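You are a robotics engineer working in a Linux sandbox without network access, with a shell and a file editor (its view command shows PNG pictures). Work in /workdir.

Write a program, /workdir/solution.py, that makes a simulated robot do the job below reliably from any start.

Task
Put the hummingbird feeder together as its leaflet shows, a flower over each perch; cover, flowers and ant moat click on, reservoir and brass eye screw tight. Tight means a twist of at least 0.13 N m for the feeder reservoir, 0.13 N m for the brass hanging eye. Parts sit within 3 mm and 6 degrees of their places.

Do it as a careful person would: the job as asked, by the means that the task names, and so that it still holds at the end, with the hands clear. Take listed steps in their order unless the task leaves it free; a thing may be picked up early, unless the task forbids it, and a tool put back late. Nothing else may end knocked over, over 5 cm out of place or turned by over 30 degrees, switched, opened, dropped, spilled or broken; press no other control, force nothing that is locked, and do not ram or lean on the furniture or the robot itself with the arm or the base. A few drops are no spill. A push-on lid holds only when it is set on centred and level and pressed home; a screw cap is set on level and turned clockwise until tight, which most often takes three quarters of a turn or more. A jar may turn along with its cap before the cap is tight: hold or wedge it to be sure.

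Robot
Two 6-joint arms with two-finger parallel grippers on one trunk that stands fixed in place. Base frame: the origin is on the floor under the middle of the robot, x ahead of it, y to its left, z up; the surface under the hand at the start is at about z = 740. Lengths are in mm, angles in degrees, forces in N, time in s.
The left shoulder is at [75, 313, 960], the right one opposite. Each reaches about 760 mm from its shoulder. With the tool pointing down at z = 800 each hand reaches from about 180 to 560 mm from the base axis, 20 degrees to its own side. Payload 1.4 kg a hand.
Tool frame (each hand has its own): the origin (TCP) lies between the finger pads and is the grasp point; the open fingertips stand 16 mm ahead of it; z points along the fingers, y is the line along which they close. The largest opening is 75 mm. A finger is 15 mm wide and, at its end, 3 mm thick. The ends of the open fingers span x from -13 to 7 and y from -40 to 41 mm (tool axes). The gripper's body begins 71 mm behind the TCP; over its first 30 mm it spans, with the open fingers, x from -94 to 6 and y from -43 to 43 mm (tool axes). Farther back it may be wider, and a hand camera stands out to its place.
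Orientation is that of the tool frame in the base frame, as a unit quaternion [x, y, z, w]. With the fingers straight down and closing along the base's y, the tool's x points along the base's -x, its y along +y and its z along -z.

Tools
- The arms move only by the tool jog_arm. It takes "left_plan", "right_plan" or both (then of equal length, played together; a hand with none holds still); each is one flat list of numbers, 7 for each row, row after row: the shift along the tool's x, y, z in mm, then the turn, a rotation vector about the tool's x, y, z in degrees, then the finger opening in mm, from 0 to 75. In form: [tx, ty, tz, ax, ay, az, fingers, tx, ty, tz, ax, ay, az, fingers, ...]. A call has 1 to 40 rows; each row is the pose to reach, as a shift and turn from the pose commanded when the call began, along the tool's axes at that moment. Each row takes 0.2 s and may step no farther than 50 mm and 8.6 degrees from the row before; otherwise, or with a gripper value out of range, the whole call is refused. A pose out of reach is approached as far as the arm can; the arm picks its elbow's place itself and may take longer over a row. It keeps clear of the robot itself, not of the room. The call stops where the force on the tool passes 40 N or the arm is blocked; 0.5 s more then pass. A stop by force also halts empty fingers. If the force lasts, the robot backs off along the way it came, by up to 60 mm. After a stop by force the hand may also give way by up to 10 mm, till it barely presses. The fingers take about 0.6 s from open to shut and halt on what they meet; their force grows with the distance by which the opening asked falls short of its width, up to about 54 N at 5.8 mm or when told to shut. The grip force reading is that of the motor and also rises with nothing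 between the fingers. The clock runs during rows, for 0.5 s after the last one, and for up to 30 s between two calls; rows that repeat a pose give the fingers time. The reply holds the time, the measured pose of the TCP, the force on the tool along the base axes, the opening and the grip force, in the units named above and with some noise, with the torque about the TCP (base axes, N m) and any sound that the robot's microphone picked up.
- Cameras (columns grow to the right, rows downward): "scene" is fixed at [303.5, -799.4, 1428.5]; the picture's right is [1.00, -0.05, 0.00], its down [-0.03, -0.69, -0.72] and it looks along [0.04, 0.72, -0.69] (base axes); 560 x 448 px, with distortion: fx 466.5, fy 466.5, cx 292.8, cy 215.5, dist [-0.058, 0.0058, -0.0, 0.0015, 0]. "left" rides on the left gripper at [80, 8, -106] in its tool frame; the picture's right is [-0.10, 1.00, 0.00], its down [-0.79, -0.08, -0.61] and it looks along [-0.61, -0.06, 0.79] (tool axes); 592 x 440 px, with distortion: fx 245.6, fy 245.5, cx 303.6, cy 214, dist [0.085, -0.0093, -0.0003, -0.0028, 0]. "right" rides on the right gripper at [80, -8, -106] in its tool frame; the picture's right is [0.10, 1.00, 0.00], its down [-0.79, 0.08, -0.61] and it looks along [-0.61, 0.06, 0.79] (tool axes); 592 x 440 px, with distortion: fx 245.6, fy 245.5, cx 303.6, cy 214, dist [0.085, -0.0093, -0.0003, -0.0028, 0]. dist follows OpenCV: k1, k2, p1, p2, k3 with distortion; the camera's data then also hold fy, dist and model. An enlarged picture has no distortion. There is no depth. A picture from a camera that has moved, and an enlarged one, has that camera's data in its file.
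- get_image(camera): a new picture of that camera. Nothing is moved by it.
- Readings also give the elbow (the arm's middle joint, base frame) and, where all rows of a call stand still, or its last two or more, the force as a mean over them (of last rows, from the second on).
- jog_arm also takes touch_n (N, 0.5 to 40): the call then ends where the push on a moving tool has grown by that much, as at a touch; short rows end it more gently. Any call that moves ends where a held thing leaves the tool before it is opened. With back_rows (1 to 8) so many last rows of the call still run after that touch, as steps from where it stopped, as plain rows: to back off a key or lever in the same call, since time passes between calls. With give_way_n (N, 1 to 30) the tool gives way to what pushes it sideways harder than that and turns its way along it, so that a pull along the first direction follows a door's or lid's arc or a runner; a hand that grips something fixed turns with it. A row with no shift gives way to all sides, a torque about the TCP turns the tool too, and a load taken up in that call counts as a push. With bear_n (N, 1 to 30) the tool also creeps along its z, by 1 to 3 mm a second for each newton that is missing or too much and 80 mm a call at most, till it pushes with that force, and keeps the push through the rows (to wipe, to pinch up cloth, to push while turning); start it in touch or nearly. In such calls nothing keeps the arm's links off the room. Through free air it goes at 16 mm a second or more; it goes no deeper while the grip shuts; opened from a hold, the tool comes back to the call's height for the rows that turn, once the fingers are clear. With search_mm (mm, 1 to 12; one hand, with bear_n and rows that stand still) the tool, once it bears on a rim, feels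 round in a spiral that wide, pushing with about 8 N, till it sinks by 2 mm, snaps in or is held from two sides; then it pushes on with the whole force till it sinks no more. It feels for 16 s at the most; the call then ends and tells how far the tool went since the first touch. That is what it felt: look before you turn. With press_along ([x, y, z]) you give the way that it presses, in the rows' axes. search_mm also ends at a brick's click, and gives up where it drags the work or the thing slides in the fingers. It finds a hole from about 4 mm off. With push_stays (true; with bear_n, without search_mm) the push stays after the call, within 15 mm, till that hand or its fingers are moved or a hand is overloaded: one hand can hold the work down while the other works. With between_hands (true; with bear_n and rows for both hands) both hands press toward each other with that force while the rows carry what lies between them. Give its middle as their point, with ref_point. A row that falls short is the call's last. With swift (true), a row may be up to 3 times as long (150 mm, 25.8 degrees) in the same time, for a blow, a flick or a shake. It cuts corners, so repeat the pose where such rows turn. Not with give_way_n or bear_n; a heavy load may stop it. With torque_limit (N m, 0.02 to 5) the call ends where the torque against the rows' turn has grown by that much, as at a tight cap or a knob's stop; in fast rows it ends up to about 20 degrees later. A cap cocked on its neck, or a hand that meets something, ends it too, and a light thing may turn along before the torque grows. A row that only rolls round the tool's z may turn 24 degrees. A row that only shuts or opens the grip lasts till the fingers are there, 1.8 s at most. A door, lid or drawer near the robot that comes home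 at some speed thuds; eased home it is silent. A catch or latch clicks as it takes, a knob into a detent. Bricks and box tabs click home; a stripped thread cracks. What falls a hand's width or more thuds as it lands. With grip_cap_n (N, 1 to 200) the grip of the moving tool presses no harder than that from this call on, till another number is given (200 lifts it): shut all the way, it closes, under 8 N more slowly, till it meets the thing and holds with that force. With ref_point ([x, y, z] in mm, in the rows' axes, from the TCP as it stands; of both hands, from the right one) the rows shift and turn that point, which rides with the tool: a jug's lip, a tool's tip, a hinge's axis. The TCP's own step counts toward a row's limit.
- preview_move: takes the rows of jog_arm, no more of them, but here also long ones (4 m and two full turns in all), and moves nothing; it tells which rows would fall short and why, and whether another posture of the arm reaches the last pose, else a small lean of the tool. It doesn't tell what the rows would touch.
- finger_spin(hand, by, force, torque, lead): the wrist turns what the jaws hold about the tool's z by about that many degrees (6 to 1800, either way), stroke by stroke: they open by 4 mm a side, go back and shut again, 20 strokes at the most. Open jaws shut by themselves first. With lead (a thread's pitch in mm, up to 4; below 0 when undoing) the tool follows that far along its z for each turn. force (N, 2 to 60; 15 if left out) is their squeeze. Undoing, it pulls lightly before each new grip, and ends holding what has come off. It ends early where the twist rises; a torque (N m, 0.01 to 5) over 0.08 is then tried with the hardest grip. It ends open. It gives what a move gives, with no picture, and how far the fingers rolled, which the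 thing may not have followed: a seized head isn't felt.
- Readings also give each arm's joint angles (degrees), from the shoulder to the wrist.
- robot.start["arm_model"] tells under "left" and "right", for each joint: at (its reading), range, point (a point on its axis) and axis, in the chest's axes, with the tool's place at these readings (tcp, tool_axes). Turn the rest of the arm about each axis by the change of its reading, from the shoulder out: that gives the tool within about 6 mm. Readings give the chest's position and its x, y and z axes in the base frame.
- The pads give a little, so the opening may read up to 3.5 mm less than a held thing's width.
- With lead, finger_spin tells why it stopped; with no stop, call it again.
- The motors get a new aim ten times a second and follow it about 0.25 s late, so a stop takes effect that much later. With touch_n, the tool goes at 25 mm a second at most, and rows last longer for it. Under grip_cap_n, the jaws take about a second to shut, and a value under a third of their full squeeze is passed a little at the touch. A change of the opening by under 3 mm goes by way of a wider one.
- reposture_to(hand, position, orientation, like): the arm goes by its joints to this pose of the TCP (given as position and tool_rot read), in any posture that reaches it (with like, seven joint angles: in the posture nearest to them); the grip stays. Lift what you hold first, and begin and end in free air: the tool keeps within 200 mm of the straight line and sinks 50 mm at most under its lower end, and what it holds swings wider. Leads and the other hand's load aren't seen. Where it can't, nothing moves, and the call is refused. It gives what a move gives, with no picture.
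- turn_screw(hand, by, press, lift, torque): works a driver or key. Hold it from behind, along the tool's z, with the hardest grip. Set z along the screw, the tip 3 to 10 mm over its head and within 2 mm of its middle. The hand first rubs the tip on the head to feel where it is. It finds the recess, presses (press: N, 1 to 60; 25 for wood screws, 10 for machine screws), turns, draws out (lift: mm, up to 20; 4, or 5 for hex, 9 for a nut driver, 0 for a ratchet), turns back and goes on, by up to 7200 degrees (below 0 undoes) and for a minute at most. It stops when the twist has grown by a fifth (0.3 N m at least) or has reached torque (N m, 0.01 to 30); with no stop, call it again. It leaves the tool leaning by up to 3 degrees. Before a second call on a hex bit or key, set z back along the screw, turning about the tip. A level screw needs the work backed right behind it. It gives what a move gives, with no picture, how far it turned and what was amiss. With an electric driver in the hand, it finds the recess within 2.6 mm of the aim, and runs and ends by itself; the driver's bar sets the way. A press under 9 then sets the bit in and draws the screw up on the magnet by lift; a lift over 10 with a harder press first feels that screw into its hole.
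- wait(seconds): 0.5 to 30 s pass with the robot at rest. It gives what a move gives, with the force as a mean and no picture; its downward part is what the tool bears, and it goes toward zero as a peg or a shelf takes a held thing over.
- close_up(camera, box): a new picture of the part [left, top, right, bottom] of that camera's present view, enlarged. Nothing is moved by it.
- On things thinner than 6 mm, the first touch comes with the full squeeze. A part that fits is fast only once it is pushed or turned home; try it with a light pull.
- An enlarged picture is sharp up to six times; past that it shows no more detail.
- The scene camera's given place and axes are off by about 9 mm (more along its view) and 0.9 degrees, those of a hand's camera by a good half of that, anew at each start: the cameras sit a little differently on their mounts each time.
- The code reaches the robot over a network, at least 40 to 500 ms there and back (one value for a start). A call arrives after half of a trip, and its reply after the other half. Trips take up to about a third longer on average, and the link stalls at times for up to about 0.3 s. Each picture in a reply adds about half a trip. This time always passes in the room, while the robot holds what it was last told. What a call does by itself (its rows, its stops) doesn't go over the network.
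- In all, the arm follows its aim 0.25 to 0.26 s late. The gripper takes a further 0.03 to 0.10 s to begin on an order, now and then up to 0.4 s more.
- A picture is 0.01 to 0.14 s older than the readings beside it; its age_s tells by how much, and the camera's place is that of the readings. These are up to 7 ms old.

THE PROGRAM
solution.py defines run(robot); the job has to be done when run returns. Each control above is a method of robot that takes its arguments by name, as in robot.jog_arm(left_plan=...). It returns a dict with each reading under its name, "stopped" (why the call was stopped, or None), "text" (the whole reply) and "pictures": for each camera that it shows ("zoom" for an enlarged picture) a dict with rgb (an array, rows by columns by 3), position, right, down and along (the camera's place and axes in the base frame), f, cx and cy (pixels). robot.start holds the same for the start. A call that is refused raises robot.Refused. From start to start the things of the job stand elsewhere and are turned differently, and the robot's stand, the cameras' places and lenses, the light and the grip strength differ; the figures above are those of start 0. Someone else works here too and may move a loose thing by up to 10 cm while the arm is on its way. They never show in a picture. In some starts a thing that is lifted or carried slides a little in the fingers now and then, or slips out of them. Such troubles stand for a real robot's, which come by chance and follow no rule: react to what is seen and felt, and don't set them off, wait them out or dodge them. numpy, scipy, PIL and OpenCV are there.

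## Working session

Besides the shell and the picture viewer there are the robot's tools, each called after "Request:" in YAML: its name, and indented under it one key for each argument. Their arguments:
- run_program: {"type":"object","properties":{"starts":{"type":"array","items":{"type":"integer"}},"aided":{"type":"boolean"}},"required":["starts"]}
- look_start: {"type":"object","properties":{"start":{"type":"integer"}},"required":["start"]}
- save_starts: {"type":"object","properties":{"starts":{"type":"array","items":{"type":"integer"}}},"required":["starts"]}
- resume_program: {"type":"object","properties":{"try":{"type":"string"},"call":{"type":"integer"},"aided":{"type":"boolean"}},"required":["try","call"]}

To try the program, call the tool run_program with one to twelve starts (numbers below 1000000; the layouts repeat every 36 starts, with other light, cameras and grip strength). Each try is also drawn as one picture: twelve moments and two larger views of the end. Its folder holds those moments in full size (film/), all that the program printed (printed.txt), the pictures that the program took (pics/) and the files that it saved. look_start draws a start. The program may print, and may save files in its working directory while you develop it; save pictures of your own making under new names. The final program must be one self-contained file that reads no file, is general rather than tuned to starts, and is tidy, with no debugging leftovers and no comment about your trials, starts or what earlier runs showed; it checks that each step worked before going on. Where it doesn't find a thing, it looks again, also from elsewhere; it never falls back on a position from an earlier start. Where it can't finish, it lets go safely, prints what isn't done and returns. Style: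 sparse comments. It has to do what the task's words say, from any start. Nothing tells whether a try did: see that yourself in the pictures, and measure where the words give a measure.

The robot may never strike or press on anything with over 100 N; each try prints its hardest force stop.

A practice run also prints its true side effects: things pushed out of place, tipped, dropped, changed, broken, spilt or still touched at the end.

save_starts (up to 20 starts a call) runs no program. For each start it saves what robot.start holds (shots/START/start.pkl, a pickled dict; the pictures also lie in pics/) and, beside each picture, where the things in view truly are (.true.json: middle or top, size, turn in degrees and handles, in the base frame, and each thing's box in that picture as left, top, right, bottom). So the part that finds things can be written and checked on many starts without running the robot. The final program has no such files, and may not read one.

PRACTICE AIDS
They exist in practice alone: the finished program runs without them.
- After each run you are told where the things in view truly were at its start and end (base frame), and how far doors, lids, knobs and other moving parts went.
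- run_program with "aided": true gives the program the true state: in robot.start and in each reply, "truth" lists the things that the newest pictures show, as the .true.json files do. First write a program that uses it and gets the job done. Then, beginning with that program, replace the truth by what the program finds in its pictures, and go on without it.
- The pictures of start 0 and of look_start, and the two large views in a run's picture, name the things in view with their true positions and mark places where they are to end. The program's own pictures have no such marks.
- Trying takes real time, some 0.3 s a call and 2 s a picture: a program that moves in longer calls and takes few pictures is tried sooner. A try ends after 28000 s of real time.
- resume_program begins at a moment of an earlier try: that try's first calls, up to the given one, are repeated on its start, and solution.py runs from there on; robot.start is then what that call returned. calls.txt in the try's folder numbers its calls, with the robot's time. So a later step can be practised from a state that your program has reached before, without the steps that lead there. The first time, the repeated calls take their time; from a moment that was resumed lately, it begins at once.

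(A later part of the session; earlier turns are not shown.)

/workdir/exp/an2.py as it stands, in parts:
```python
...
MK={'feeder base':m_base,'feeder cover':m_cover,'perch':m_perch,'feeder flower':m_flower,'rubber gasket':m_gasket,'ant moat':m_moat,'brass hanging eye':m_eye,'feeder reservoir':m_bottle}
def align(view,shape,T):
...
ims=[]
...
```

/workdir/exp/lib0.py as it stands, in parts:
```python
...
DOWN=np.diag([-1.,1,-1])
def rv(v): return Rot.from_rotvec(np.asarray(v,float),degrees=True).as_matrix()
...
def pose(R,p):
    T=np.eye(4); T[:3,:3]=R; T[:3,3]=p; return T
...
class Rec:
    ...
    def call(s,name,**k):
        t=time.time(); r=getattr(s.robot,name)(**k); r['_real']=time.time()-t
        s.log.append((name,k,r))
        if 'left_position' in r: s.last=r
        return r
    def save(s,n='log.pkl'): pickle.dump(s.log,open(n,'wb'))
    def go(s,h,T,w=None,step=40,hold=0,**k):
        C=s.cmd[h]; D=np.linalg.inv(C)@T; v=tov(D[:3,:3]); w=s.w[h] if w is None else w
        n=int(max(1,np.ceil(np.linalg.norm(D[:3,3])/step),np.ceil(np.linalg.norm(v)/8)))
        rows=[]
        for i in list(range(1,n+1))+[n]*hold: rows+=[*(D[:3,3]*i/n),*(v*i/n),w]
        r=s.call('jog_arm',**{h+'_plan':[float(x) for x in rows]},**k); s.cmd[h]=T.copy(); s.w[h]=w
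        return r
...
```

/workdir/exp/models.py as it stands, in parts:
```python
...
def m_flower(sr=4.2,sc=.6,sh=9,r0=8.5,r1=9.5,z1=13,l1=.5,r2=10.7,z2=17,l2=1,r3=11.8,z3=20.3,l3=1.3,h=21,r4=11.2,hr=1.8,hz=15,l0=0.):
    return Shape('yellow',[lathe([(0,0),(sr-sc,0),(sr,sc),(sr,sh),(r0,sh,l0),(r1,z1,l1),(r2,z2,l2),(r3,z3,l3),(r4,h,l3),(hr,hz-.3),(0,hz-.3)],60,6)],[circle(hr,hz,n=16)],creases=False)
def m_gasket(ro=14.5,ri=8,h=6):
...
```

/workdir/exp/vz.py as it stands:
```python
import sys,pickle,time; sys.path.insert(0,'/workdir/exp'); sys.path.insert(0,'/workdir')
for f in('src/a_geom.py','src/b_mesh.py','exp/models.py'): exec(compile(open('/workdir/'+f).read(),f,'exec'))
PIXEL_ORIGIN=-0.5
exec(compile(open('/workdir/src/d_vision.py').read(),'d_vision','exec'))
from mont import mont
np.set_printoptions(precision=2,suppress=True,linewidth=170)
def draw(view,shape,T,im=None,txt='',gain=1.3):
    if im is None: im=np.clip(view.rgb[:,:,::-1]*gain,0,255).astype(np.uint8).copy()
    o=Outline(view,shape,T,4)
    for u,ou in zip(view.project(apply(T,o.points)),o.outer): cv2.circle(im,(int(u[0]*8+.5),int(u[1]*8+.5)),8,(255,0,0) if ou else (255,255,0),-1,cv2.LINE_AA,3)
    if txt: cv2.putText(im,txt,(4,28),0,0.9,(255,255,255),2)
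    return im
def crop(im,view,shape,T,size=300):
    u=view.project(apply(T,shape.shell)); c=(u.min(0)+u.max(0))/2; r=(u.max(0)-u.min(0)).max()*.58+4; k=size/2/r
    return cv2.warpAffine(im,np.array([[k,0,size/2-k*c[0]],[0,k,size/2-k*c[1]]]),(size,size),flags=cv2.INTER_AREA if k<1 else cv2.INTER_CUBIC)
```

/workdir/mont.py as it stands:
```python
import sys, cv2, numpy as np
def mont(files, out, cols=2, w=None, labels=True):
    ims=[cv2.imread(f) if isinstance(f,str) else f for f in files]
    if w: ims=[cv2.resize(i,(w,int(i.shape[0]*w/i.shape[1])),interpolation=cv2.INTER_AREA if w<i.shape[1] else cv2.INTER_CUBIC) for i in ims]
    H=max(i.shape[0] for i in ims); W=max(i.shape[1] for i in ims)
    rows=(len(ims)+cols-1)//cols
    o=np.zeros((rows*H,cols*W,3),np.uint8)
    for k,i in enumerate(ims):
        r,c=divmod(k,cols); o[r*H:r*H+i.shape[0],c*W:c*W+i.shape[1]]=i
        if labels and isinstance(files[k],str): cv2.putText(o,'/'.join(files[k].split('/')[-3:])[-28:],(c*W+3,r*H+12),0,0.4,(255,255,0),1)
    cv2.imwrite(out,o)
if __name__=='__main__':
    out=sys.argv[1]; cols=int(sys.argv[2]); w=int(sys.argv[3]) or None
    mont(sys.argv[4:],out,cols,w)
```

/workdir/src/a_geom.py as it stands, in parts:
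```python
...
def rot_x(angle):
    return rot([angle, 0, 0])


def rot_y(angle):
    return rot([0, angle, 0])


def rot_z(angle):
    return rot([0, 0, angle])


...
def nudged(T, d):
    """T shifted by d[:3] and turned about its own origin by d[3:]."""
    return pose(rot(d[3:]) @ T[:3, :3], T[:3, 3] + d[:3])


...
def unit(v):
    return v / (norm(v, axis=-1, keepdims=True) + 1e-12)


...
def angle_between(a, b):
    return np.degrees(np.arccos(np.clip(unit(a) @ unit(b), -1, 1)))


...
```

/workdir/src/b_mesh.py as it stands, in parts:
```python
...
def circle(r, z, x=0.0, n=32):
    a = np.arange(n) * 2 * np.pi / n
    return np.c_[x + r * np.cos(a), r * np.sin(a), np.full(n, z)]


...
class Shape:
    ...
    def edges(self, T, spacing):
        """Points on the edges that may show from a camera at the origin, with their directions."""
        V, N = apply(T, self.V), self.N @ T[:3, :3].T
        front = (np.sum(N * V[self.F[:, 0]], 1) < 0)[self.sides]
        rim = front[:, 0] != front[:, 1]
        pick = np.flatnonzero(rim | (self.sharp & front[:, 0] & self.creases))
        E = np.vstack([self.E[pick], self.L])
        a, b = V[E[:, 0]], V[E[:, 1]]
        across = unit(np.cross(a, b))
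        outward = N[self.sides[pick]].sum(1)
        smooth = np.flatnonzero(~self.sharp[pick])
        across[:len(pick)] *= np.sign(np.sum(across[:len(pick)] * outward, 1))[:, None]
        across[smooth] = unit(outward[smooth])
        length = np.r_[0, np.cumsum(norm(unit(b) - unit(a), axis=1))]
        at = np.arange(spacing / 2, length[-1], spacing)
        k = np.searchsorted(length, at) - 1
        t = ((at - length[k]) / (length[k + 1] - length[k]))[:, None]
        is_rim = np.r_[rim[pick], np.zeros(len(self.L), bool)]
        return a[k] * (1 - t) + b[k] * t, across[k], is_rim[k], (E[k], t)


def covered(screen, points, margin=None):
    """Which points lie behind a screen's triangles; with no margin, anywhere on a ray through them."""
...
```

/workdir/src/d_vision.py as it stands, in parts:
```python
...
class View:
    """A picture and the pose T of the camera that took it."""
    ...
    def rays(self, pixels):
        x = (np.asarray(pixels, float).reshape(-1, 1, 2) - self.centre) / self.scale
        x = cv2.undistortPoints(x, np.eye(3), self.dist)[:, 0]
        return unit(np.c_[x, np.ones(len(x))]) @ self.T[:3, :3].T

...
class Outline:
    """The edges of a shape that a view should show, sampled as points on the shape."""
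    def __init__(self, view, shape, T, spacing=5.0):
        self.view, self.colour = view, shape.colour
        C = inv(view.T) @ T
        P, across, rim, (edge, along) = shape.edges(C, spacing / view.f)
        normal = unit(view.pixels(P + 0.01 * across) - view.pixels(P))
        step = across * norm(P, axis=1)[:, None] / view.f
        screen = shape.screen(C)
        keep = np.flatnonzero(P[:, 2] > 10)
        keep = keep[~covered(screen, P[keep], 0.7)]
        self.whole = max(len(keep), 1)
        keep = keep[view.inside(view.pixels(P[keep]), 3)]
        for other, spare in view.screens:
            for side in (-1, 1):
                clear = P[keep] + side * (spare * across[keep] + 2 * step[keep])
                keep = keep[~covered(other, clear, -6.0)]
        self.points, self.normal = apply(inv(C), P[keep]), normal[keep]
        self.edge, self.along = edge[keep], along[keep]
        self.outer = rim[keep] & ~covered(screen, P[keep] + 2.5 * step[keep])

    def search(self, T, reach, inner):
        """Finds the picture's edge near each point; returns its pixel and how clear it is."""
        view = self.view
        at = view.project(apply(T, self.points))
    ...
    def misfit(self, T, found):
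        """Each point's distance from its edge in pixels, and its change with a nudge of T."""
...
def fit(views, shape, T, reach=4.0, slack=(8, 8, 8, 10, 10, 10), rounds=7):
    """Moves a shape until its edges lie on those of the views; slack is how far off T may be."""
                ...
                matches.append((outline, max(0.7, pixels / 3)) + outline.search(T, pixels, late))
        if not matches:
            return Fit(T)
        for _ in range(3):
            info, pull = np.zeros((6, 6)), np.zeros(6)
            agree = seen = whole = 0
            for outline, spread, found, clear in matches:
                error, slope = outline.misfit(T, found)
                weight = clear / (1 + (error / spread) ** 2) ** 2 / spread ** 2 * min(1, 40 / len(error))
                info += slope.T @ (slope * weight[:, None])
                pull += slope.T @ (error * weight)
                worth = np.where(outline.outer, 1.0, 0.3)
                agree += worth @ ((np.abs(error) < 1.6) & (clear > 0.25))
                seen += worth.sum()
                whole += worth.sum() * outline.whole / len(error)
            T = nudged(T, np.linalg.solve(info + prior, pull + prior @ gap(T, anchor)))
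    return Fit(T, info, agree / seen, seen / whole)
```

View /workdir/tmp/a.png

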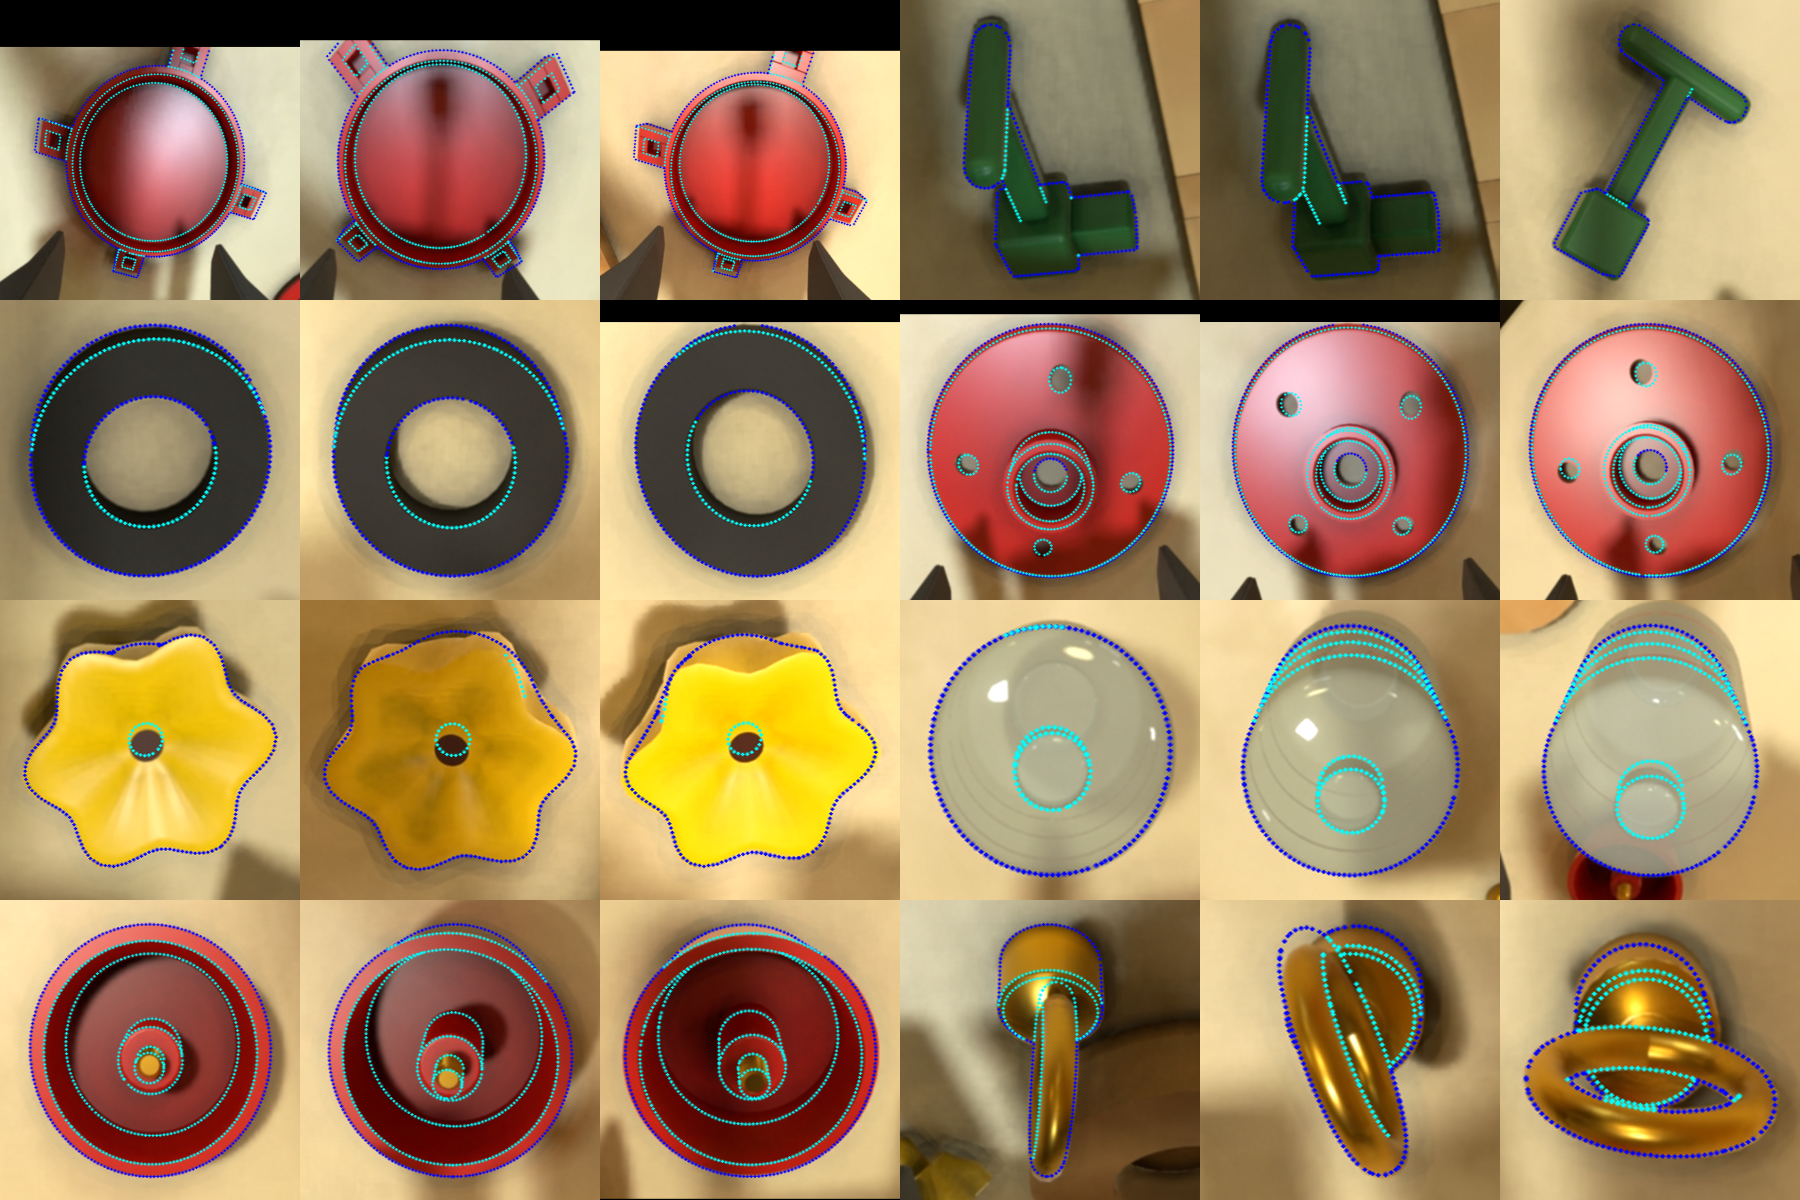

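```bash
cd /workdir; cat > solution.py <<'EOF'
import sys; sys.path.insert(0,'/workdir/exp')
from lib0 import *
def proj(p,P):
    R=np.array([p['right'],p['down'],p['along']]); c=(np.asarray(P,float)-p['position'])@R.T
    x=c[:2]/c[2]; r2=x@x; k=p['dist']; x=x*(1+k[0]*r2+k[1]*r2*r2)
    return np.array([p['f']*x[0]+p['cx'],p['f']*x[1]+p['cy']]),c[2]
def run(robot):
    s=Rec(robot); tr=robot.start['truth']
    for h,sg in (('left',1),('right',-1)):
        s.go(h,pose(s.cmd[h][:3,:3],[*s.cmd[h][:2,3],1000]))
        s.go(h,pose(rv([0,0,sg*30])@rv([0,-25,0])@DOWN,[250,sg*500,1060]))
    pic=s.call('get_image',camera='scene')['pictures']['scene']
    for t in tr:
        if t['name'] in('drying board','feeder leaflet','bottle stand'): continue
        u,z=proj(pic,t['centre']); half=max(max(t['size'])*.55*pic['f']/z+12,37)
        box=[max(0,u[0]-half*1.2),max(0,u[1]-half),min(560,u[0]+half*1.2),min(448,u[1]+half)]
        if box[2]-box[0]<30 or box[3]-box[1]<30: continue
        r1=s.call('close_up',camera='scene',box=[int(b) for b in box]); r1['name']=t['name']; r1['t']=t
    # fingers at several openings
    for h,sg in (('left',1),('right',-1)):
        s.go(h,pose(rv([0,15,0])@DOWN,[380,sg*330,940]))
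        for w in (75,40,0):
            s.go(h,s.cmd[h],w=w,hold=5)
            r=s.call('get_image',camera=h); r['name']='fingers'; r['hand']=h
            r=s.call('close_up',camera=h,box=[150,130,450,355]); r['name']='fingers'; r['hand']=h
    s.save()
EOF
```

```text
(no output)
```

Request:
run_program:
  starts: [0,2,3,4,7,9,13,16]
  aided: true

```text
start 0: the program ran to its end; ended at 24 s after 39 calls; force stops 0; side effects: none; picture: runs/005_start0/film.png
truly, at the start (base frame, mm): feeder base middle [455.0, 12.0, 754.0], turned -98.0 degrees; perch middle [417.0, -461.0, 747.0], turned -153.0 degrees; perch middle [553.0, -342.0, 751.0], turned -111.0 degrees; perch middle [298.0, -255.0, 747.0], turned -45.0 degrees; perch middle [314.0, -77.0, 747.0], turned 137.0 degrees; rubber gasket middle [425.0, 442.0, 743.0], turned 1.0 degrees; feeder cover middle [389.0, 254.0, 756.0], turned -96.0 degrees; feeder flower middle [561.0, 170.0, 750.0], turned -179.0 degrees; feeder flower middle [319.0, 38.0, 750.0], turned -5.0 degrees; feeder flower middle [286.0, -321.0, 750.0], turned 4.0 degrees; feeder flower middle [330.0, -395.0, 750.0], turned 65.0 degrees; feeder reservoir middle [623.0, 357.0, 802.0], turned 103.0 degrees; ant moat middle [308.0, 459.0, 761.0], turned -8.0 degrees; brass hanging eye middle [726.0, 315.0, 761.0], turned 99.0 degrees; drying board middle [455.0, -259.0, 749.0], turned -89.0 degrees; bottle stand middle [535.0, 250.0, 748.0], turned -90.0 degrees
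truly, at the end (base frame, mm): feeder base middle [455.0, 12.0, 754.0], turned -98.0 degrees; perch middle [417.0, -461.0, 747.0], turned -153.0 degrees; perch middle [553.0, -342.0, 751.0], turned -111.0 degrees; perch middle [298.0, -255.0, 747.0], turned -45.0 degrees; perch middle [314.0, -77.0, 747.0], turned 137.0 degrees; rubber gasket middle [425.0, 442.0, 743.0], turned 1.0 degrees; feeder cover middle [389.0, 254.0, 756.0], turned -96.0 degrees; feeder flower middle [561.0, 170.0, 750.0], turned -179.0 degrees; feeder flower middle [319.0, 38.0, 750.0], turned -5.0 degrees; feeder flower middle [286.0, -321.0, 750.0], turned 4.0 degrees; feeder flower middle [330.0, -395.0, 750.0], turned 65.0 degrees; ant moat middle [308.0, 459.0, 761.0], turned -8.0 degrees; brass hanging eye middle [726.0, 315.0, 761.0], turned 99.0 degrees; drying board middle [455.0, -259.0, 749.0], turned -89.0 degrees; bottle stand middle [535.0, 250.0, 748.0], turned -90.0 degrees

start 2: the program ran to its end; ended at 27 s after 39 calls; force stops 0; side effects: none; picture: runs/005_start2/film.png
truly, at the start (base frame, mm): feeder base middle [399.0, -27.0, 754.0], turned 66.0 degrees; perch middle [565.0, -408.0, 747.0], turned -91.0 degrees; perch middle [552.0, -41.0, 747.0], turned 116.0 degrees; perch middle [542.0, -276.0, 747.0], turned 133.0 degrees; perch middle [579.0, -129.0, 747.0], turned -7.0 degrees; rubber gasket middle [309.0, 425.0, 743.0], turned 139.0 degrees; feeder cover middle [317.0, 239.0, 756.0], turned 83.0 degrees; feeder flower middle [557.0, -173.0, 750.0], turned -1.0 degrees; feeder flower middle [242.0, -329.0, 750.0], turned -103.0 degrees; feeder flower middle [255.0, -271.0, 750.0], turned -109.0 degrees; feeder flower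 middle [283.0, -448.0, 750.0], turned 124.0 degrees; feeder reservoir middle [477.0, 274.0, 802.0], turned 94.0 degrees; ant moat middle [554.0, 328.0, 761.0], turned 96.0 degrees; brass hanging eye middle [260.0, 338.0, 761.0], turned -144.0 degrees; bottle stand middle [485.0, 200.0, 748.0], turned -90.0 degrees; drying board middle [395.0, -285.0, 749.0], turned -90.0 degrees
truly, at the end (base frame, mm): feeder base middle [399.0, -27.0, 754.0], turned 66.0 degrees; perch middle [565.0, -408.0, 747.0], turned -91.0 degrees; perch middle [552.0, -41.0, 747.0], turned 116.0 degrees; perch middle [542.0, -276.0, 747.0], turned 133.0 degrees; perch middle [579.0, -129.0, 747.0], turned -7.0 degrees; rubber gasket middle [309.0, 425.0, 743.0], turned 139.0 degrees; feeder cover middle [317.0, 239.0, 756.0], turned 83.0 degrees; feeder flower middle [557.0, -173.0, 750.0], turned -1.0 degrees; feeder flower middle [242.0, -329.0, 750.0], turned -103.0 degrees; feeder flower middle [255.0, -271.0, 750.0], turned -109.0 degrees; feeder flower middle [283.0, -448.0, 750.0], turned 124.0 degrees; feeder reservoir middle [477.0, 274.0, 802.0], turned 94.0 degrees; ant moat middle [554.0, 328.0, 761.0], turned 96.0 degrees; brass hanging eye middle [260.0, 338.0, 761.0], turned -144.0 degrees; drying board middle [395.0, -285.0, 749.0], turned -90.0 degrees; bottle stand middle [485.0, 200.0, 748.0], turned -90.0 degrees

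start 3: the program ran to its end; ended at 32 s after 39 calls; force stops 0; side effects: none; picture: runs/005_start3/film.png
truly, at the start (base frame, mm): feeder base middle [402.0, 4.0, 754.0], turned -120.0 degrees; perch middle [246.0, 23.0, 747.0], turned 1.0 degrees; perch middle [235.0, -75.0, 747.0], turned -80.0 degrees; perch middle [247.0, -290.0, 751.0], turned -172.0 degrees; perch middle [512.0, -430.0, 747.0], turned 101.0 degrees; rubber gasket middle [653.0, 221.0, 743.0], turned -62.0 degrees; feeder cover middle [333.0, 204.0, 756.0], turned 99.0 degrees; feeder flower middle [419.0, -201.0, 749.0], turned -138.0 degrees; feeder flower middle [543.0, -77.0, 750.0], turned -2.0 degrees; feeder flower middle [568.0, -238.0, 750.0], turned 104.0 degrees; feeder flower middle [564.0, -173.0, 750.0], turned -141.0 degrees; feeder reservoir middle [277.0, 333.0, 802.0], turned 69.0 degrees; ant moat middle [558.0, 365.0, 761.0], turned -109.0 degrees; brass hanging eye middle [435.0, 438.0, 761.0], turned -20.0 degrees; drying board middle [354.0, -311.0, 749.0], turned -78.0 degrees; bottle stand middle [485.0, 200.0, 748.0], turned -90.0 degrees
truly, at the end (base frame, mm): feeder base middle [402.0, 4.0, 754.0], turned -120.0 degrees; perch middle [246.0, 23.0, 747.0], turned 1.0 degrees; perch middle [235.0, -75.0, 747.0], turned -80.0 degrees; perch middle [247.0, -290.0, 751.0], turned -172.0 degrees; perch middle [512.0, -430.0, 747.0], turned 101.0 degrees; rubber gasket middle [653.0, 221.0, 743.0], turned -62.0 degrees; feeder cover middle [333.0, 204.0, 756.0], turned 99.0 degrees; feeder flower middle [419.0, -201.0, 749.0], turned -138.0 degrees; feeder flower middle [543.0, -77.0, 750.0], turned -2.0 degrees; feeder flower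 middle [568.0, -238.0, 750.0], turned 104.0 degrees; feeder flower middle [564.0, -173.0, 750.0], turned -141.0 degrees; feeder reservoir middle [277.0, 333.0, 802.0], turned 69.0 degrees; ant moat middle [558.0, 365.0, 761.0], turned -109.0 degrees; brass hanging eye middle [435.0, 438.0, 761.0], turned -20.0 degrees; drying board middle [354.0, -311.0, 749.0], turned -78.0 degrees; bottle stand middle [485.0, 200.0, 748.0], turned -90.0 degrees

start 4: the program ran to its end; ended at 42 s after 39 calls; force stops 0; side effects: none; picture: runs/005_start4/film.png
truly, at the start (base frame, mm): feeder base middle [537.0, -82.0, 754.0], turned 21.0 degrees; perch middle [578.0, -235.0, 754.0], turned 115.0 degrees; perch middle [375.0, -99.0, 747.0], turned -63.0 degrees; perch middle [598.0, -465.0, 747.0], turned -144.0 degrees; perch middle [351.0, -205.0, 747.0], turned -93.0 degrees; rubber gasket middle [492.0, 71.0, 743.0], turned 172.0 degrees; feeder cover middle [421.0, 184.0, 756.0], turned -101.0 degrees; feeder flower middle [352.0, -502.0, 750.0], turned 6.0 degrees; feeder flower middle [405.0, -421.0, 749.0], turned -4.0 degrees; feeder flower middle [456.0, -525.0, 750.0], turned -70.0 degrees; feeder flower middle [640.0, -231.0, 750.0], turned 69.0 degrees; feeder reservoir middle [477.0, 420.0, 802.0], turned 54.0 degrees; ant moat middle [553.0, 308.0, 761.0], turned -50.0 degrees; brass hanging eye middle [653.0, 108.0, 761.0], turned -125.0 degrees; drying board middle [495.0, -335.0, 749.0], turned -90.0 degrees
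truly, at the end (base frame, mm): feeder base middle [537.0, -82.0, 754.0], turned 21.0 degrees; perch middle [578.0, -235.0, 754.0], turned 115.0 degrees; perch middle [375.0, -99.0, 747.0], turned -63.0 degrees; perch middle [598.0, -465.0, 747.0], turned -144.0 degrees; perch middle [351.0, -205.0, 747.0], turned -93.0 degrees; rubber gasket middle [492.0, 71.0, 743.0], turned 172.0 degrees; feeder cover middle [421.0, 184.0, 756.0], turned -101.0 degrees; feeder flower middle [352.0, -502.0, 750.0], turned 6.0 degrees; feeder flower middle [405.0, -421.0, 749.0], turned -4.0 degrees; feeder flower middle [456.0, -525.0, 750.0], turned -70.0 degrees; feeder flower middle [640.0, -231.0, 750.0], turned 69.0 degrees; feeder reservoir middle [477.0, 420.0, 802.0], turned 54.0 degrees; ant moat middle [553.0, 308.0, 761.0], turned -50.0 degrees; brass hanging eye middle [653.0, 108.0, 761.0], turned -125.0 degrees; drying board middle [495.0, -335.0, 749.0], turned -90.0 degrees; bottle stand middle [585.0, 150.0, 748.0], turned -90.0 degrees

start 7: the program ran to its end; ended at 36 s after 39 calls; force stops 0; side effects: none; picture: runs/005_start7/film.png
truly, at the start (base frame, mm): feeder base middle [488.0, -39.0, 754.0], turned 168.0 degrees; perch middle [483.0, -171.0, 747.0], turned 122.0 degrees; perch middle [333.0, -74.0, 747.0], turned 34.0 degrees; perch middle [308.0, -216.0, 747.0], turned -63.0 degrees; perch middle [298.0, -435.0, 747.0], turned 127.0 degrees; rubber gasket middle [291.0, -11.0, 743.0], turned 139.0 degrees; feeder cover middle [285.0, 142.0, 756.0], turned -37.0 degrees; feeder flower middle [232.0, -52.0, 750.0], turned -39.0 degrees; feeder flower middle [386.0, -171.0, 750.0], turned -113.0 degrees; feeder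 flower middle [553.0, -167.0, 750.0], turned 3.0 degrees; feeder flower middle [580.0, -385.0, 749.0], turned 86.0 degrees; feeder reservoir middle [304.0, 337.0, 802.0], turned 31.0 degrees; ant moat middle [412.0, 383.0, 761.0], turned -37.0 degrees; brass hanging eye middle [423.0, 297.0, 761.0], turned 143.0 degrees; drying board middle [488.0, -348.0, 749.0], turned -102.0 degrees; bottle stand middle [485.0, 150.0, 748.0], turned -90.0 degrees
truly, at the end (base frame, mm): feeder base middle [488.0, -39.0, 754.0], turned 168.0 degrees; perch middle [483.0, -171.0, 747.0], turned 122.0 degrees; perch middle [333.0, -74.0, 747.0], turned 34.0 degrees; perch middle [308.0, -216.0, 747.0], turned -63.0 degrees; perch middle [298.0, -435.0, 747.0], turned 127.0 degrees; rubber gasket middle [291.0, -11.0, 743.0], turned 139.0 degrees; feeder cover middle [285.0, 142.0, 756.0], turned -37.0 degrees; feeder flower middle [232.0, -52.0, 750.0], turned -39.0 degrees; feeder flower middle [386.0, -171.0, 750.0], turned -113.0 degrees; feeder flower middle [553.0, -167.0, 750.0], turned 3.0 degrees; feeder flower middle [580.0, -385.0, 749.0], turned 86.0 degrees; feeder reservoir middle [304.0, 337.0, 802.0], turned 31.0 degrees; ant moat middle [412.0, 383.0, 761.0], turned -37.0 degrees; brass hanging eye middle [423.0, 297.0, 761.0], turned 143.0 degrees; drying board middle [488.0, -348.0, 749.0], turned -102.0 degrees; bottle stand middle [485.0, 150.0, 748.0], turned -90.0 degrees

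start 9: the program ran to its end; ended at 32 s after 39 calls; force stops 0; side effects: none; picture: runs/005_start9/film.png
truly, at the start (base frame, mm): feeder base middle [487.0, -64.0, 754.0], turned 32.0 degrees; perch middle [268.0, -168.0, 747.0], turned -81.0 degrees; perch middle [531.0, -361.0, 747.0], turned 19.0 degrees; perch middle [254.0, -292.0, 747.0], turned -139.0 degrees; perch middle [295.0, -450.0, 751.0], turned 73.0 degrees; rubber gasket middle [458.0, 344.0, 743.0], turned 156.0 degrees; feeder cover middle [338.0, 158.0, 756.0], turned 151.0 degrees; feeder flower middle [324.0, -52.0, 750.0], turned -72.0 degrees; feeder flower middle [315.0, 26.0, 750.0], turned 30.0 degrees; feeder flower middle [240.0, -489.0, 750.0], turned -46.0 degrees; feeder flower middle [263.0, -57.0, 750.0], turned 97.0 degrees; feeder reservoir middle [454.0, 314.0, 802.0], turned 15.0 degrees; ant moat middle [648.0, 308.0, 761.0], turned 35.0 degrees; brass hanging eye middle [272.0, 276.0, 761.0], turned 63.0 degrees; drying board middle [395.0, -335.0, 749.0], turned -90.0 degrees; bottle stand middle [485.0, 150.0, 748.0], turned -90.0 degrees
truly, at the end (base frame, mm): feeder base middle [487.0, -64.0, 754.0], turned 32.0 degrees; perch middle [268.0, -168.0, 747.0], turned -81.0 degrees; perch middle [531.0, -361.0, 747.0], turned 19.0 degrees; perch middle [254.0, -292.0, 747.0], turned -139.0 degrees; perch middle [295.0, -450.0, 751.0], turned 73.0 degrees; rubber gasket middle [458.0, 344.0, 743.0], turned 156.0 degrees; feeder cover middle [338.0, 158.0, 756.0], turned 151.0 degrees; feeder flower middle [324.0, -52.0, 750.0], turned -72.0 degrees; feeder flower middle [315.0, 26.0, 750.0], turned 30.0 degrees; feeder flower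 middle [240.0, -489.0, 750.0], turned -46.0 degrees; feeder flower middle [263.0, -57.0, 750.0], turned 97.0 degrees; feeder reservoir middle [454.0, 314.0, 802.0], turned 15.0 degrees; ant moat middle [648.0, 308.0, 761.0], turned 35.0 degrees; brass hanging eye middle [272.0, 276.0, 761.0], turned 63.0 degrees; drying board middle [395.0, -335.0, 749.0], turned -90.0 degrees; bottle stand middle [485.0, 150.0, 748.0], turned -90.0 degrees

start 13: the program ran to its end; ended at 46 s after 39 calls; force stops 0; side effects: none; picture: runs/005_start13/film.png
truly, at the start (base frame, mm): feeder base middle [515.0, 50.0, 754.0], turned -90.0 degrees; perch middle [388.0, 27.0, 747.0], turned -36.0 degrees; perch middle [456.0, -423.0, 747.0], turned -177.0 degrees; perch middle [661.0, -211.0, 747.0], turned 22.0 degrees; perch middle [703.0, -343.0, 747.0], turned 21.0 degrees; rubber gasket middle [641.0, 154.0, 743.0], turned 89.0 degrees; feeder cover middle [440.0, 344.0, 756.0], turned 174.0 degrees; feeder flower middle [381.0, -159.0, 750.0], turned -137.0 degrees; feeder flower middle [645.0, -45.0, 750.0], turned 163.0 degrees; feeder flower middle [351.0, -287.0, 750.0], turned -83.0 degrees; feeder flower middle [337.0, -376.0, 750.0], turned -92.0 degrees; feeder reservoir middle [381.0, 121.0, 802.0], turned 164.0 degrees; ant moat middle [560.0, 428.0, 761.0], turned -1.0 degrees; brass hanging eye middle [632.0, 17.0, 761.0], turned -166.0 degrees; bottle stand middle [585.0, 250.0, 748.0], turned -90.0 degrees; drying board middle [495.0, -235.0, 749.0], turned -90.0 degrees
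truly, at the end (base frame, mm): feeder base middle [515.0, 50.0, 754.0], turned -90.0 degrees; perch middle [388.0, 27.0, 747.0], turned -36.0 degrees; perch middle [456.0, -423.0, 747.0], turned -177.0 degrees; perch middle [661.0, -211.0, 747.0], turned 22.0 degrees; perch middle [703.0, -343.0, 747.0], turned 21.0 degrees; rubber gasket middle [641.0, 154.0, 743.0], turned 89.0 degrees; feeder cover middle [440.0, 344.0, 756.0], turned 174.0 degrees; feeder flower middle [381.0, -159.0, 750.0], turned -137.0 degrees; feeder flower middle [645.0, -45.0, 750.0], turned 163.0 degrees; feeder flower middle [351.0, -287.0, 750.0], turned -83.0 degrees; feeder flower middle [337.0, -376.0, 750.0], turned -92.0 degrees; feeder reservoir middle [381.0, 121.0, 802.0], turned 164.0 degrees; ant moat middle [560.0, 428.0, 761.0], turned -1.0 degrees; brass hanging eye middle [632.0, 17.0, 761.0], turned -166.0 degrees; drying board middle [495.0, -235.0, 749.0], turned -90.0 degrees; bottle stand middle [585.0, 250.0, 748.0], turned -90.0 degrees

start 16: the program ran to its end; ended at 26 s after 39 calls; force stops 0; side effects: none; picture: runs/005_start16/film.png
truly, at the start (base frame, mm): feeder base middle [362.0, 79.0, 754.0], turned 97.0 degrees; perch middle [529.0, 115.0, 747.0], turned 142.0 degrees; perch middle [247.0, -322.0, 747.0], turned -159.0 degrees; perch middle [560.0, -436.0, 747.0], turned -37.0 degrees; perch middle [344.0, -81.0, 747.0], turned -113.0 degrees; rubber gasket middle [273.0, 432.0, 743.0], turned 176.0 degrees; feeder cover middle [323.0, 260.0, 756.0], turned 79.0 degrees; feeder flower middle [556.0, -189.0, 750.0], turned -103.0 degrees; feeder flower middle [293.0, -41.0, 750.0], turned -83.0 degrees; feeder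 flower middle [275.0, -141.0, 750.0], turned -54.0 degrees; feeder flower middle [310.0, -425.0, 750.0], turned -51.0 degrees; feeder reservoir middle [488.0, 355.0, 802.0], turned -74.0 degrees; ant moat middle [439.0, 434.0, 761.0], turned 172.0 degrees; brass hanging eye middle [219.0, 141.0, 761.0], turned 171.0 degrees; drying board middle [395.0, -235.0, 749.0], turned -90.0 degrees; bottle stand middle [485.0, 250.0, 748.0], turned -90.0 degrees
truly, at the end (base frame, mm): feeder base middle [362.0, 79.0, 754.0], turned 97.0 degrees; perch middle [529.0, 115.0, 747.0], turned 142.0 degrees; perch middle [247.0, -322.0, 747.0], turned -159.0 degrees; perch middle [560.0, -436.0, 747.0], turned -37.0 degrees; perch middle [344.0, -81.0, 747.0], turned -113.0 degrees; rubber gasket middle [273.0, 432.0, 743.0], turned 176.0 degrees; feeder cover middle [323.0, 260.0, 756.0], turned 79.0 degrees; feeder flower middle [556.0, -189.0, 750.0], turned -103.0 degrees; feeder flower middle [293.0, -41.0, 750.0], turned -83.0 degrees; feeder flower middle [275.0, -141.0, 750.0], turned -54.0 degrees; feeder flower middle [310.0, -425.0, 750.0], turned -51.0 degrees; feeder reservoir middle [488.0, 355.0, 802.0], turned -74.0 degrees; ant moat middle [439.0, 434.0, 761.0], turned 172.0 degrees; brass hanging eye middle [219.0, 141.0, 761.0], turned 171.0 degrees; drying board middle [395.0, -235.0, 749.0], turned -90.0 degrees; bottle stand middle [485.0, 250.0, 748.0], turned -90.0 degrees
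```

```bash
cd /workdir; for d in runs/005*; do stat -c '%n %y' $d/solution.py $d/log.pkl 2>/dev/null | cut -c1-52; done
```

```text
runs/005_start0/solution.py 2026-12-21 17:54:01.2339
runs/005_start0/log.pkl 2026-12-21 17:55:00.37788685
runs/005_start13/solution.py 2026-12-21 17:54:35.922
runs/005_start13/log.pkl 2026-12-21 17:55:48.2133444
runs/005_start16/solution.py 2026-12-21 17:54:00.542
runs/005_start16/log.pkl 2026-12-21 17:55:02.7533444
runs/005_start2/solution.py 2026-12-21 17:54:37.6636
runs/005_start2/log.pkl 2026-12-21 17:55:33.20534441
runs/005_start3/solution.py 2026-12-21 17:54:04.6671
runs/005_start3/log.pkl 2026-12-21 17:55:10.65937691
runs/005_start4/solution.py 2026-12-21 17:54:37.9719
runs/005_start4/log.pkl 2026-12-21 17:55:47.04934441
runs/005_start7/solution.py 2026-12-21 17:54:01.3221
runs/005_start7/log.pkl 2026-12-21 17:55:09.77734441
runs/005_start9/solution.py 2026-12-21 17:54:35.9847
runs/005_start9/log.pkl 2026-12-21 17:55:37.02934441
```

```bash
cd /workdir; python3 - <<'EOF'
import re
p='src/b_mesh.py'; s=open(p).read()
s=s.replace('''        front = (np.sum(N * V[self.F[:, 0]], 1) < 0)[self.sides]
''','''        facing = -np.sum(N * unit(V[self.F[:, 0]]), 1)[self.sides]
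        front = facing > 0
''')
s=s.replace('''        is_rim = np.r_[rim[pick], np.zeros(len(self.L), bool)]
        return a[k] * (1 - t) + b[k] * t, across[k], is_rim[k], (E[k], t)
''','''        grazing = self.sharp & (front & (facing < 0.3)).any(1)
        kinds = np.vstack([np.c_[rim, grazing][pick], np.zeros((len(self.L), 2), bool)])
        return a[k] * (1 - t) + b[k] * t, across[k], kinds[k].T, (E[k], t)
''')
s=s.replace('''        outward = N[self.sides[pick]].sum(1)
''','''        outward = N[self.sides[pick, np.argmin(facing[pick], 1)]] + 0.1 * N[self.sides[pick]].sum(1)
''').replace("across[smooth] = unit(outward[smooth])","across[smooth] = unit(N[self.sides[pick[smooth]]].sum(1))")
open(p,'w').write(s)
p='src/d_vision.py'; s=open(p).read()
s=s.replace("P, across, rim, (edge, along)","P, across, (rim, grazing), (edge, along)")
s=s.replace('''        self.outer = rim[keep] & ~covered(screen, P[keep] + 2.5 * step[keep])
''','''        outer = rim[keep] & ~covered(screen, P[keep] + 2.5 * step[keep])
        # A wall seen at a glancing angle mirrors the table, so the colour may end at either of its edges.
        self.outer = outer | (grazing[keep] & ~rim[keep])
        self.worth = np.where(outer & ~grazing[keep], 1.0, 0.35)
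''')
s=s.replace('''                weight = clear /''','''                weight = np.sqrt(outline.worth) * clear /''').replace("worth = np.where(outline.outer, 1.0, 0.3)","worth = outline.worth")
open(p,'w').write(s)
p='exp/models.py'; s=open(p).read()
s=s.replace("[circle(hr,hz,n=16)],creases=False)","[circle(hr,hz,n=16)])")
open(p,'w').write(s)
EOF
cat > exp/shapefit.py <<'EOF'
import os; os.environ['OPENBLAS_NUM_THREADS']='1'
exec(open('/workdir/exp/an2.py').read().split('out={}')[0])
import inspect,json,glob
cv2.setNumThreads(1)
PF='/workdir/tmp/params_%s.json'
def params(name):
    d={k:v.default for k,v in inspect.signature(MK[name]).parameters.items()}
    f=PF%name.split()[-1]
    if os.path.exists(f): d.update({k:v for k,v in json.load(open(f)).items() if k in d})
    return d
def shape_of(name): return MK[name](**params(name))
def collect(name,pat):
    sh=shape_of(name); res=[]
    for fn in sorted(glob.glob(pat)):
        for i,(n,k,r) in enumerate(pickle.load(open(fn,'rb'))):
            if n!='close_up' or r.get('name')!=name: continue
            v=View(r['pictures']['zoom']); scene=k['camera']=='scene'
            c=[t for t in r['truth'] if t['name']==name]
            if not c: continue
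            mid=v.rays([v.size/2])[0]
            t=r.get('t') or min(c,key=lambda t:angle_between(np.array(t['centre'])-v.T[:3,3],mid))
            if name=='perch':
                if t['tilt']<10: continue
                Rs=[rot_z(t['yaw']+a)@R for a in(0,90,180,270) for R in ([rot_y(23)] if t['tilt']<40 else [rot_x(90)@rot_z(14),rot_x(-90)@rot_z(-14)])]
            elif name=='feeder flower': Rs=[rot_z(a) for a in(0,20,40)] if t['tilt']<9 else [rot_z(a)@rot_y(58)@rot_z(b) for a in range(0,360,45) for b in (0,30)]
            elif name=='brass hanging eye': Rs=[rot_z(t['yaw']+a) for a in(0,90)]
            else: Rs=[rot_z(t['yaw'])]
            if name=='feeder reservoir' and t['tilt']>5: continue
            best=None
            slack=(5,5,5,1,1,5) if scene and t['tilt']<30 else (8,8,8,4,4,8)
            for R in Rs:
                T0=pose(R,np.array(t['centre'])-R@sh.middle); T=align(v,sh,T0)
                if T is None or norm(T[:3,3]-T0[:3,3])>45: continue
                f=fit([v],sh,T,reach=5,rounds=8,slack=slack)
                if best is None or f.score>best[0].score: best=(f,T)
            if best: res.append(dict(pic=r['pictures']['zoom'],T=best[0].T,T0=best[1],slack=np.array(slack,float),score=best[0].score,scene=scene,id=fn.split('/')[1][4:]+':%d'%i))
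    return res
def optimise(name,obs,free,reaches,sig=3.0):
    P=params(name); P0=dict(P); n=len(free)
    for o in obs: o['v']=View(o['pic'])
    for reach in reaches:
        sh=MK[name](**P); dV=[(MK[name](**{**P,k:P[k]+.01}).V-sh.V)/.01 for k in free]
        H=np.eye(n)/sig**2; g=np.array([P0[k]-P[k] for k in free])/sig**2; back=[]
        for o in obs:
            v=o['v']; T=o['T']; pm=v.f/norm(T[:3,3]-v.T[:3,3]); px=max(2.5,reach*pm)
            ol=Outline(v,sh,T,3); found,clear=ol.search(T,px,True); e,S=ol.misfit(T,found); sp=max(.7,px/3)
            w=np.sqrt(ol.worth)*clear/(1+(e/sp)**2)**2/sp**2*.2
            A=np.stack([np.sum(((d[ol.edge[:,0]]*(1-ol.along)+d[ol.edge[:,1]]*ol.along)@T[:3,:3].T)*S[:,:3],1) for d in dV],1)
            pr=np.diag(1/o['slack']**2); Hp=S.T@(S*w[:,None])+pr; gp=S.T@(e*w)+pr@gap(T,o['T0']); B=S.T@(A*w[:,None]); Hi=np.linalg.inv(Hp)
            H+=A.T@(A*w[:,None])-B.T@Hi@B; g+=A.T@(e*w)-B.T@Hi@gp; back.append((Hi,gp,B))
            o['score']=ol.worth@((abs(e)<1.6)&(clear>.25))/ol.worth.sum()
        d=np.linalg.solve(H,g)
        for k,x in zip(free,d): P[k]+=x
        for o,(Hi,gp,B) in zip(obs,back): o['T']=nudged(o['T'],Hi@(gp-B@d))
    sd=np.sqrt(np.diag(np.linalg.inv(H)))
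    print(name,len(obs),'score %.2f'%np.mean([o['score'] for o in obs]),' '.join(f'{k}={P[k]:.2f}({s:.2f})' for k,s in zip(free,sd)))
    json.dump(P,open(PF%name.split()[-1],'w'))
    for o in obs: o.pop('v')
def show(name,obs,k=3,size=300):
    sh=shape_of(name); ims=[]
    for sc in(0,1):
        L=sorted([o for o in obs if o['scene']==sc],key=lambda o:-o['score'])
        for o in [L[int(j)] for j in np.linspace(0,len(L)*.75,k)] if L else []:
            v=View(o['pic']); im=crop(draw(v,sh,o['T']),v,sh,o['T'],size); cv2.putText(im,'%.2f'%o['score'],(2,14),0,.5,(255,255,255),1); ims.append(im)
    return ims
FIX={'feeder base':['h'],'feeder cover':['h','sk'],'perch':['cl'],'feeder flower':['h'],'rubber gasket':[],'ant moat':['sh'],'brass hanging eye':[],'feeder reservoir':['h']}
if __name__=='__main__':
    for name in MK:
        key=name.split()[-1]
        if key not in sys.argv: continue
        obs=collect(name,'runs/00[45]_*/log.pkl'); thr=np.median([o['score'] for o in obs])*.6
        obs=[o for o in obs if o['score']>thr]
        optimise(name,obs,[k for k in params(name) if k not in FIX[name]],[2,2,1.5,1.5,1,1,1,.7,.7,.5,.5,.3,.3,.3,.3])
        pickle.dump(obs,open(f'tmp/obs_{key}.pkl','wb')); mont(show(name,obs),f'tmp/show_{key}.png',6)
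EOF
(python3 exp/shapefit.py base cover flower gasket & python3 exp/shapefit.py perch moat eye reservoir; wait); python3 mont.py tmp/a.png 1 0 tmp/show_{base,cover,flower,perch}.png;  python3 mont.py tmp/b.png 1 0 tmp/show_{gasket,moat,eye,reservoir}.png
```

```text
perch 31 score 0.92 bw=6.83(0.03) bh=13.71(0.09) br=1.43(0.11) pw=4.06(0.07) ph=11.30(0.10) pr=0.90(0.24) aw=2.69(0.03) ah=2.73(0.06) az=5.77(0.07) ar=0.86(0.14) cx=35.01(0.07) cr=2.94(0.01) cz=5.72(0.10)
ant moat 18 score 0.81 r0=21.85(0.09) r1=26.54(0.06) h=30.74(0.16) ri=23.49(0.06) ri0=20.56(0.06) fl=10.75(0.19) pr=6.98(0.03) ph=30.76(0.18) sr=2.94(0.04)
brass hanging eye 16 score 0.90 r=8.81(0.05) h=9.89(0.09) R=11.77(0.06) t=2.30(0.02) z=25.80(0.17) ch=-0.02(0.03)
feeder reservoir 7 score 0.26 nr=13.40(0.79) nh=18.55(1.09) r=28.31(0.24) sh=41.29(1.13) th=114.49(1.13) cr=7.59(1.45) kr=7.81(0.16) z1=55.34(0.86) z2=74.29(0.94) z3=94.41(1.08)
feeder base 14 score 0.85 ro=59.18(0.15) ri=56.04(0.15) fl=0.45(0.22) lo=80.11(0.21) lw=10.52(0.05) lh=16.62(0.11) hc=69.48(0.19) hw=4.52(0.06)
feeder cover 15 score 0.95 r=59.56(0.14) z0=7.06(0.19) z1=10.23(0.13) ch=0.04(0.03) co=20.91(0.06) ci=15.46(0.05) hc=41.18(0.12) hr=4.99(0.06) fl=14.87(0.21) cr=7.98(0.06)
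feeder flower 31 score 0.77 sr=4.29(0.03) sc=1.06(0.08) sh=9.00(0.05) r0=8.76(0.06) r1=9.69(0.17) z1=11.51(0.43) l1=0.12(0.12) r2=11.17(0.16) z2=15.14(0.43) l2=1.30(0.14) r3=12.90(0.05) z3=20.84(0.21) l3=1.60(0.02) r4=12.89(0.04) hr=1.72(0.10) hz=15.49(0.20) l0=0.05(0.06)
rubber gasket 14 score 0.90 ro=14.49(0.06) ri=7.98(0.03) h=5.62(0.07)
```

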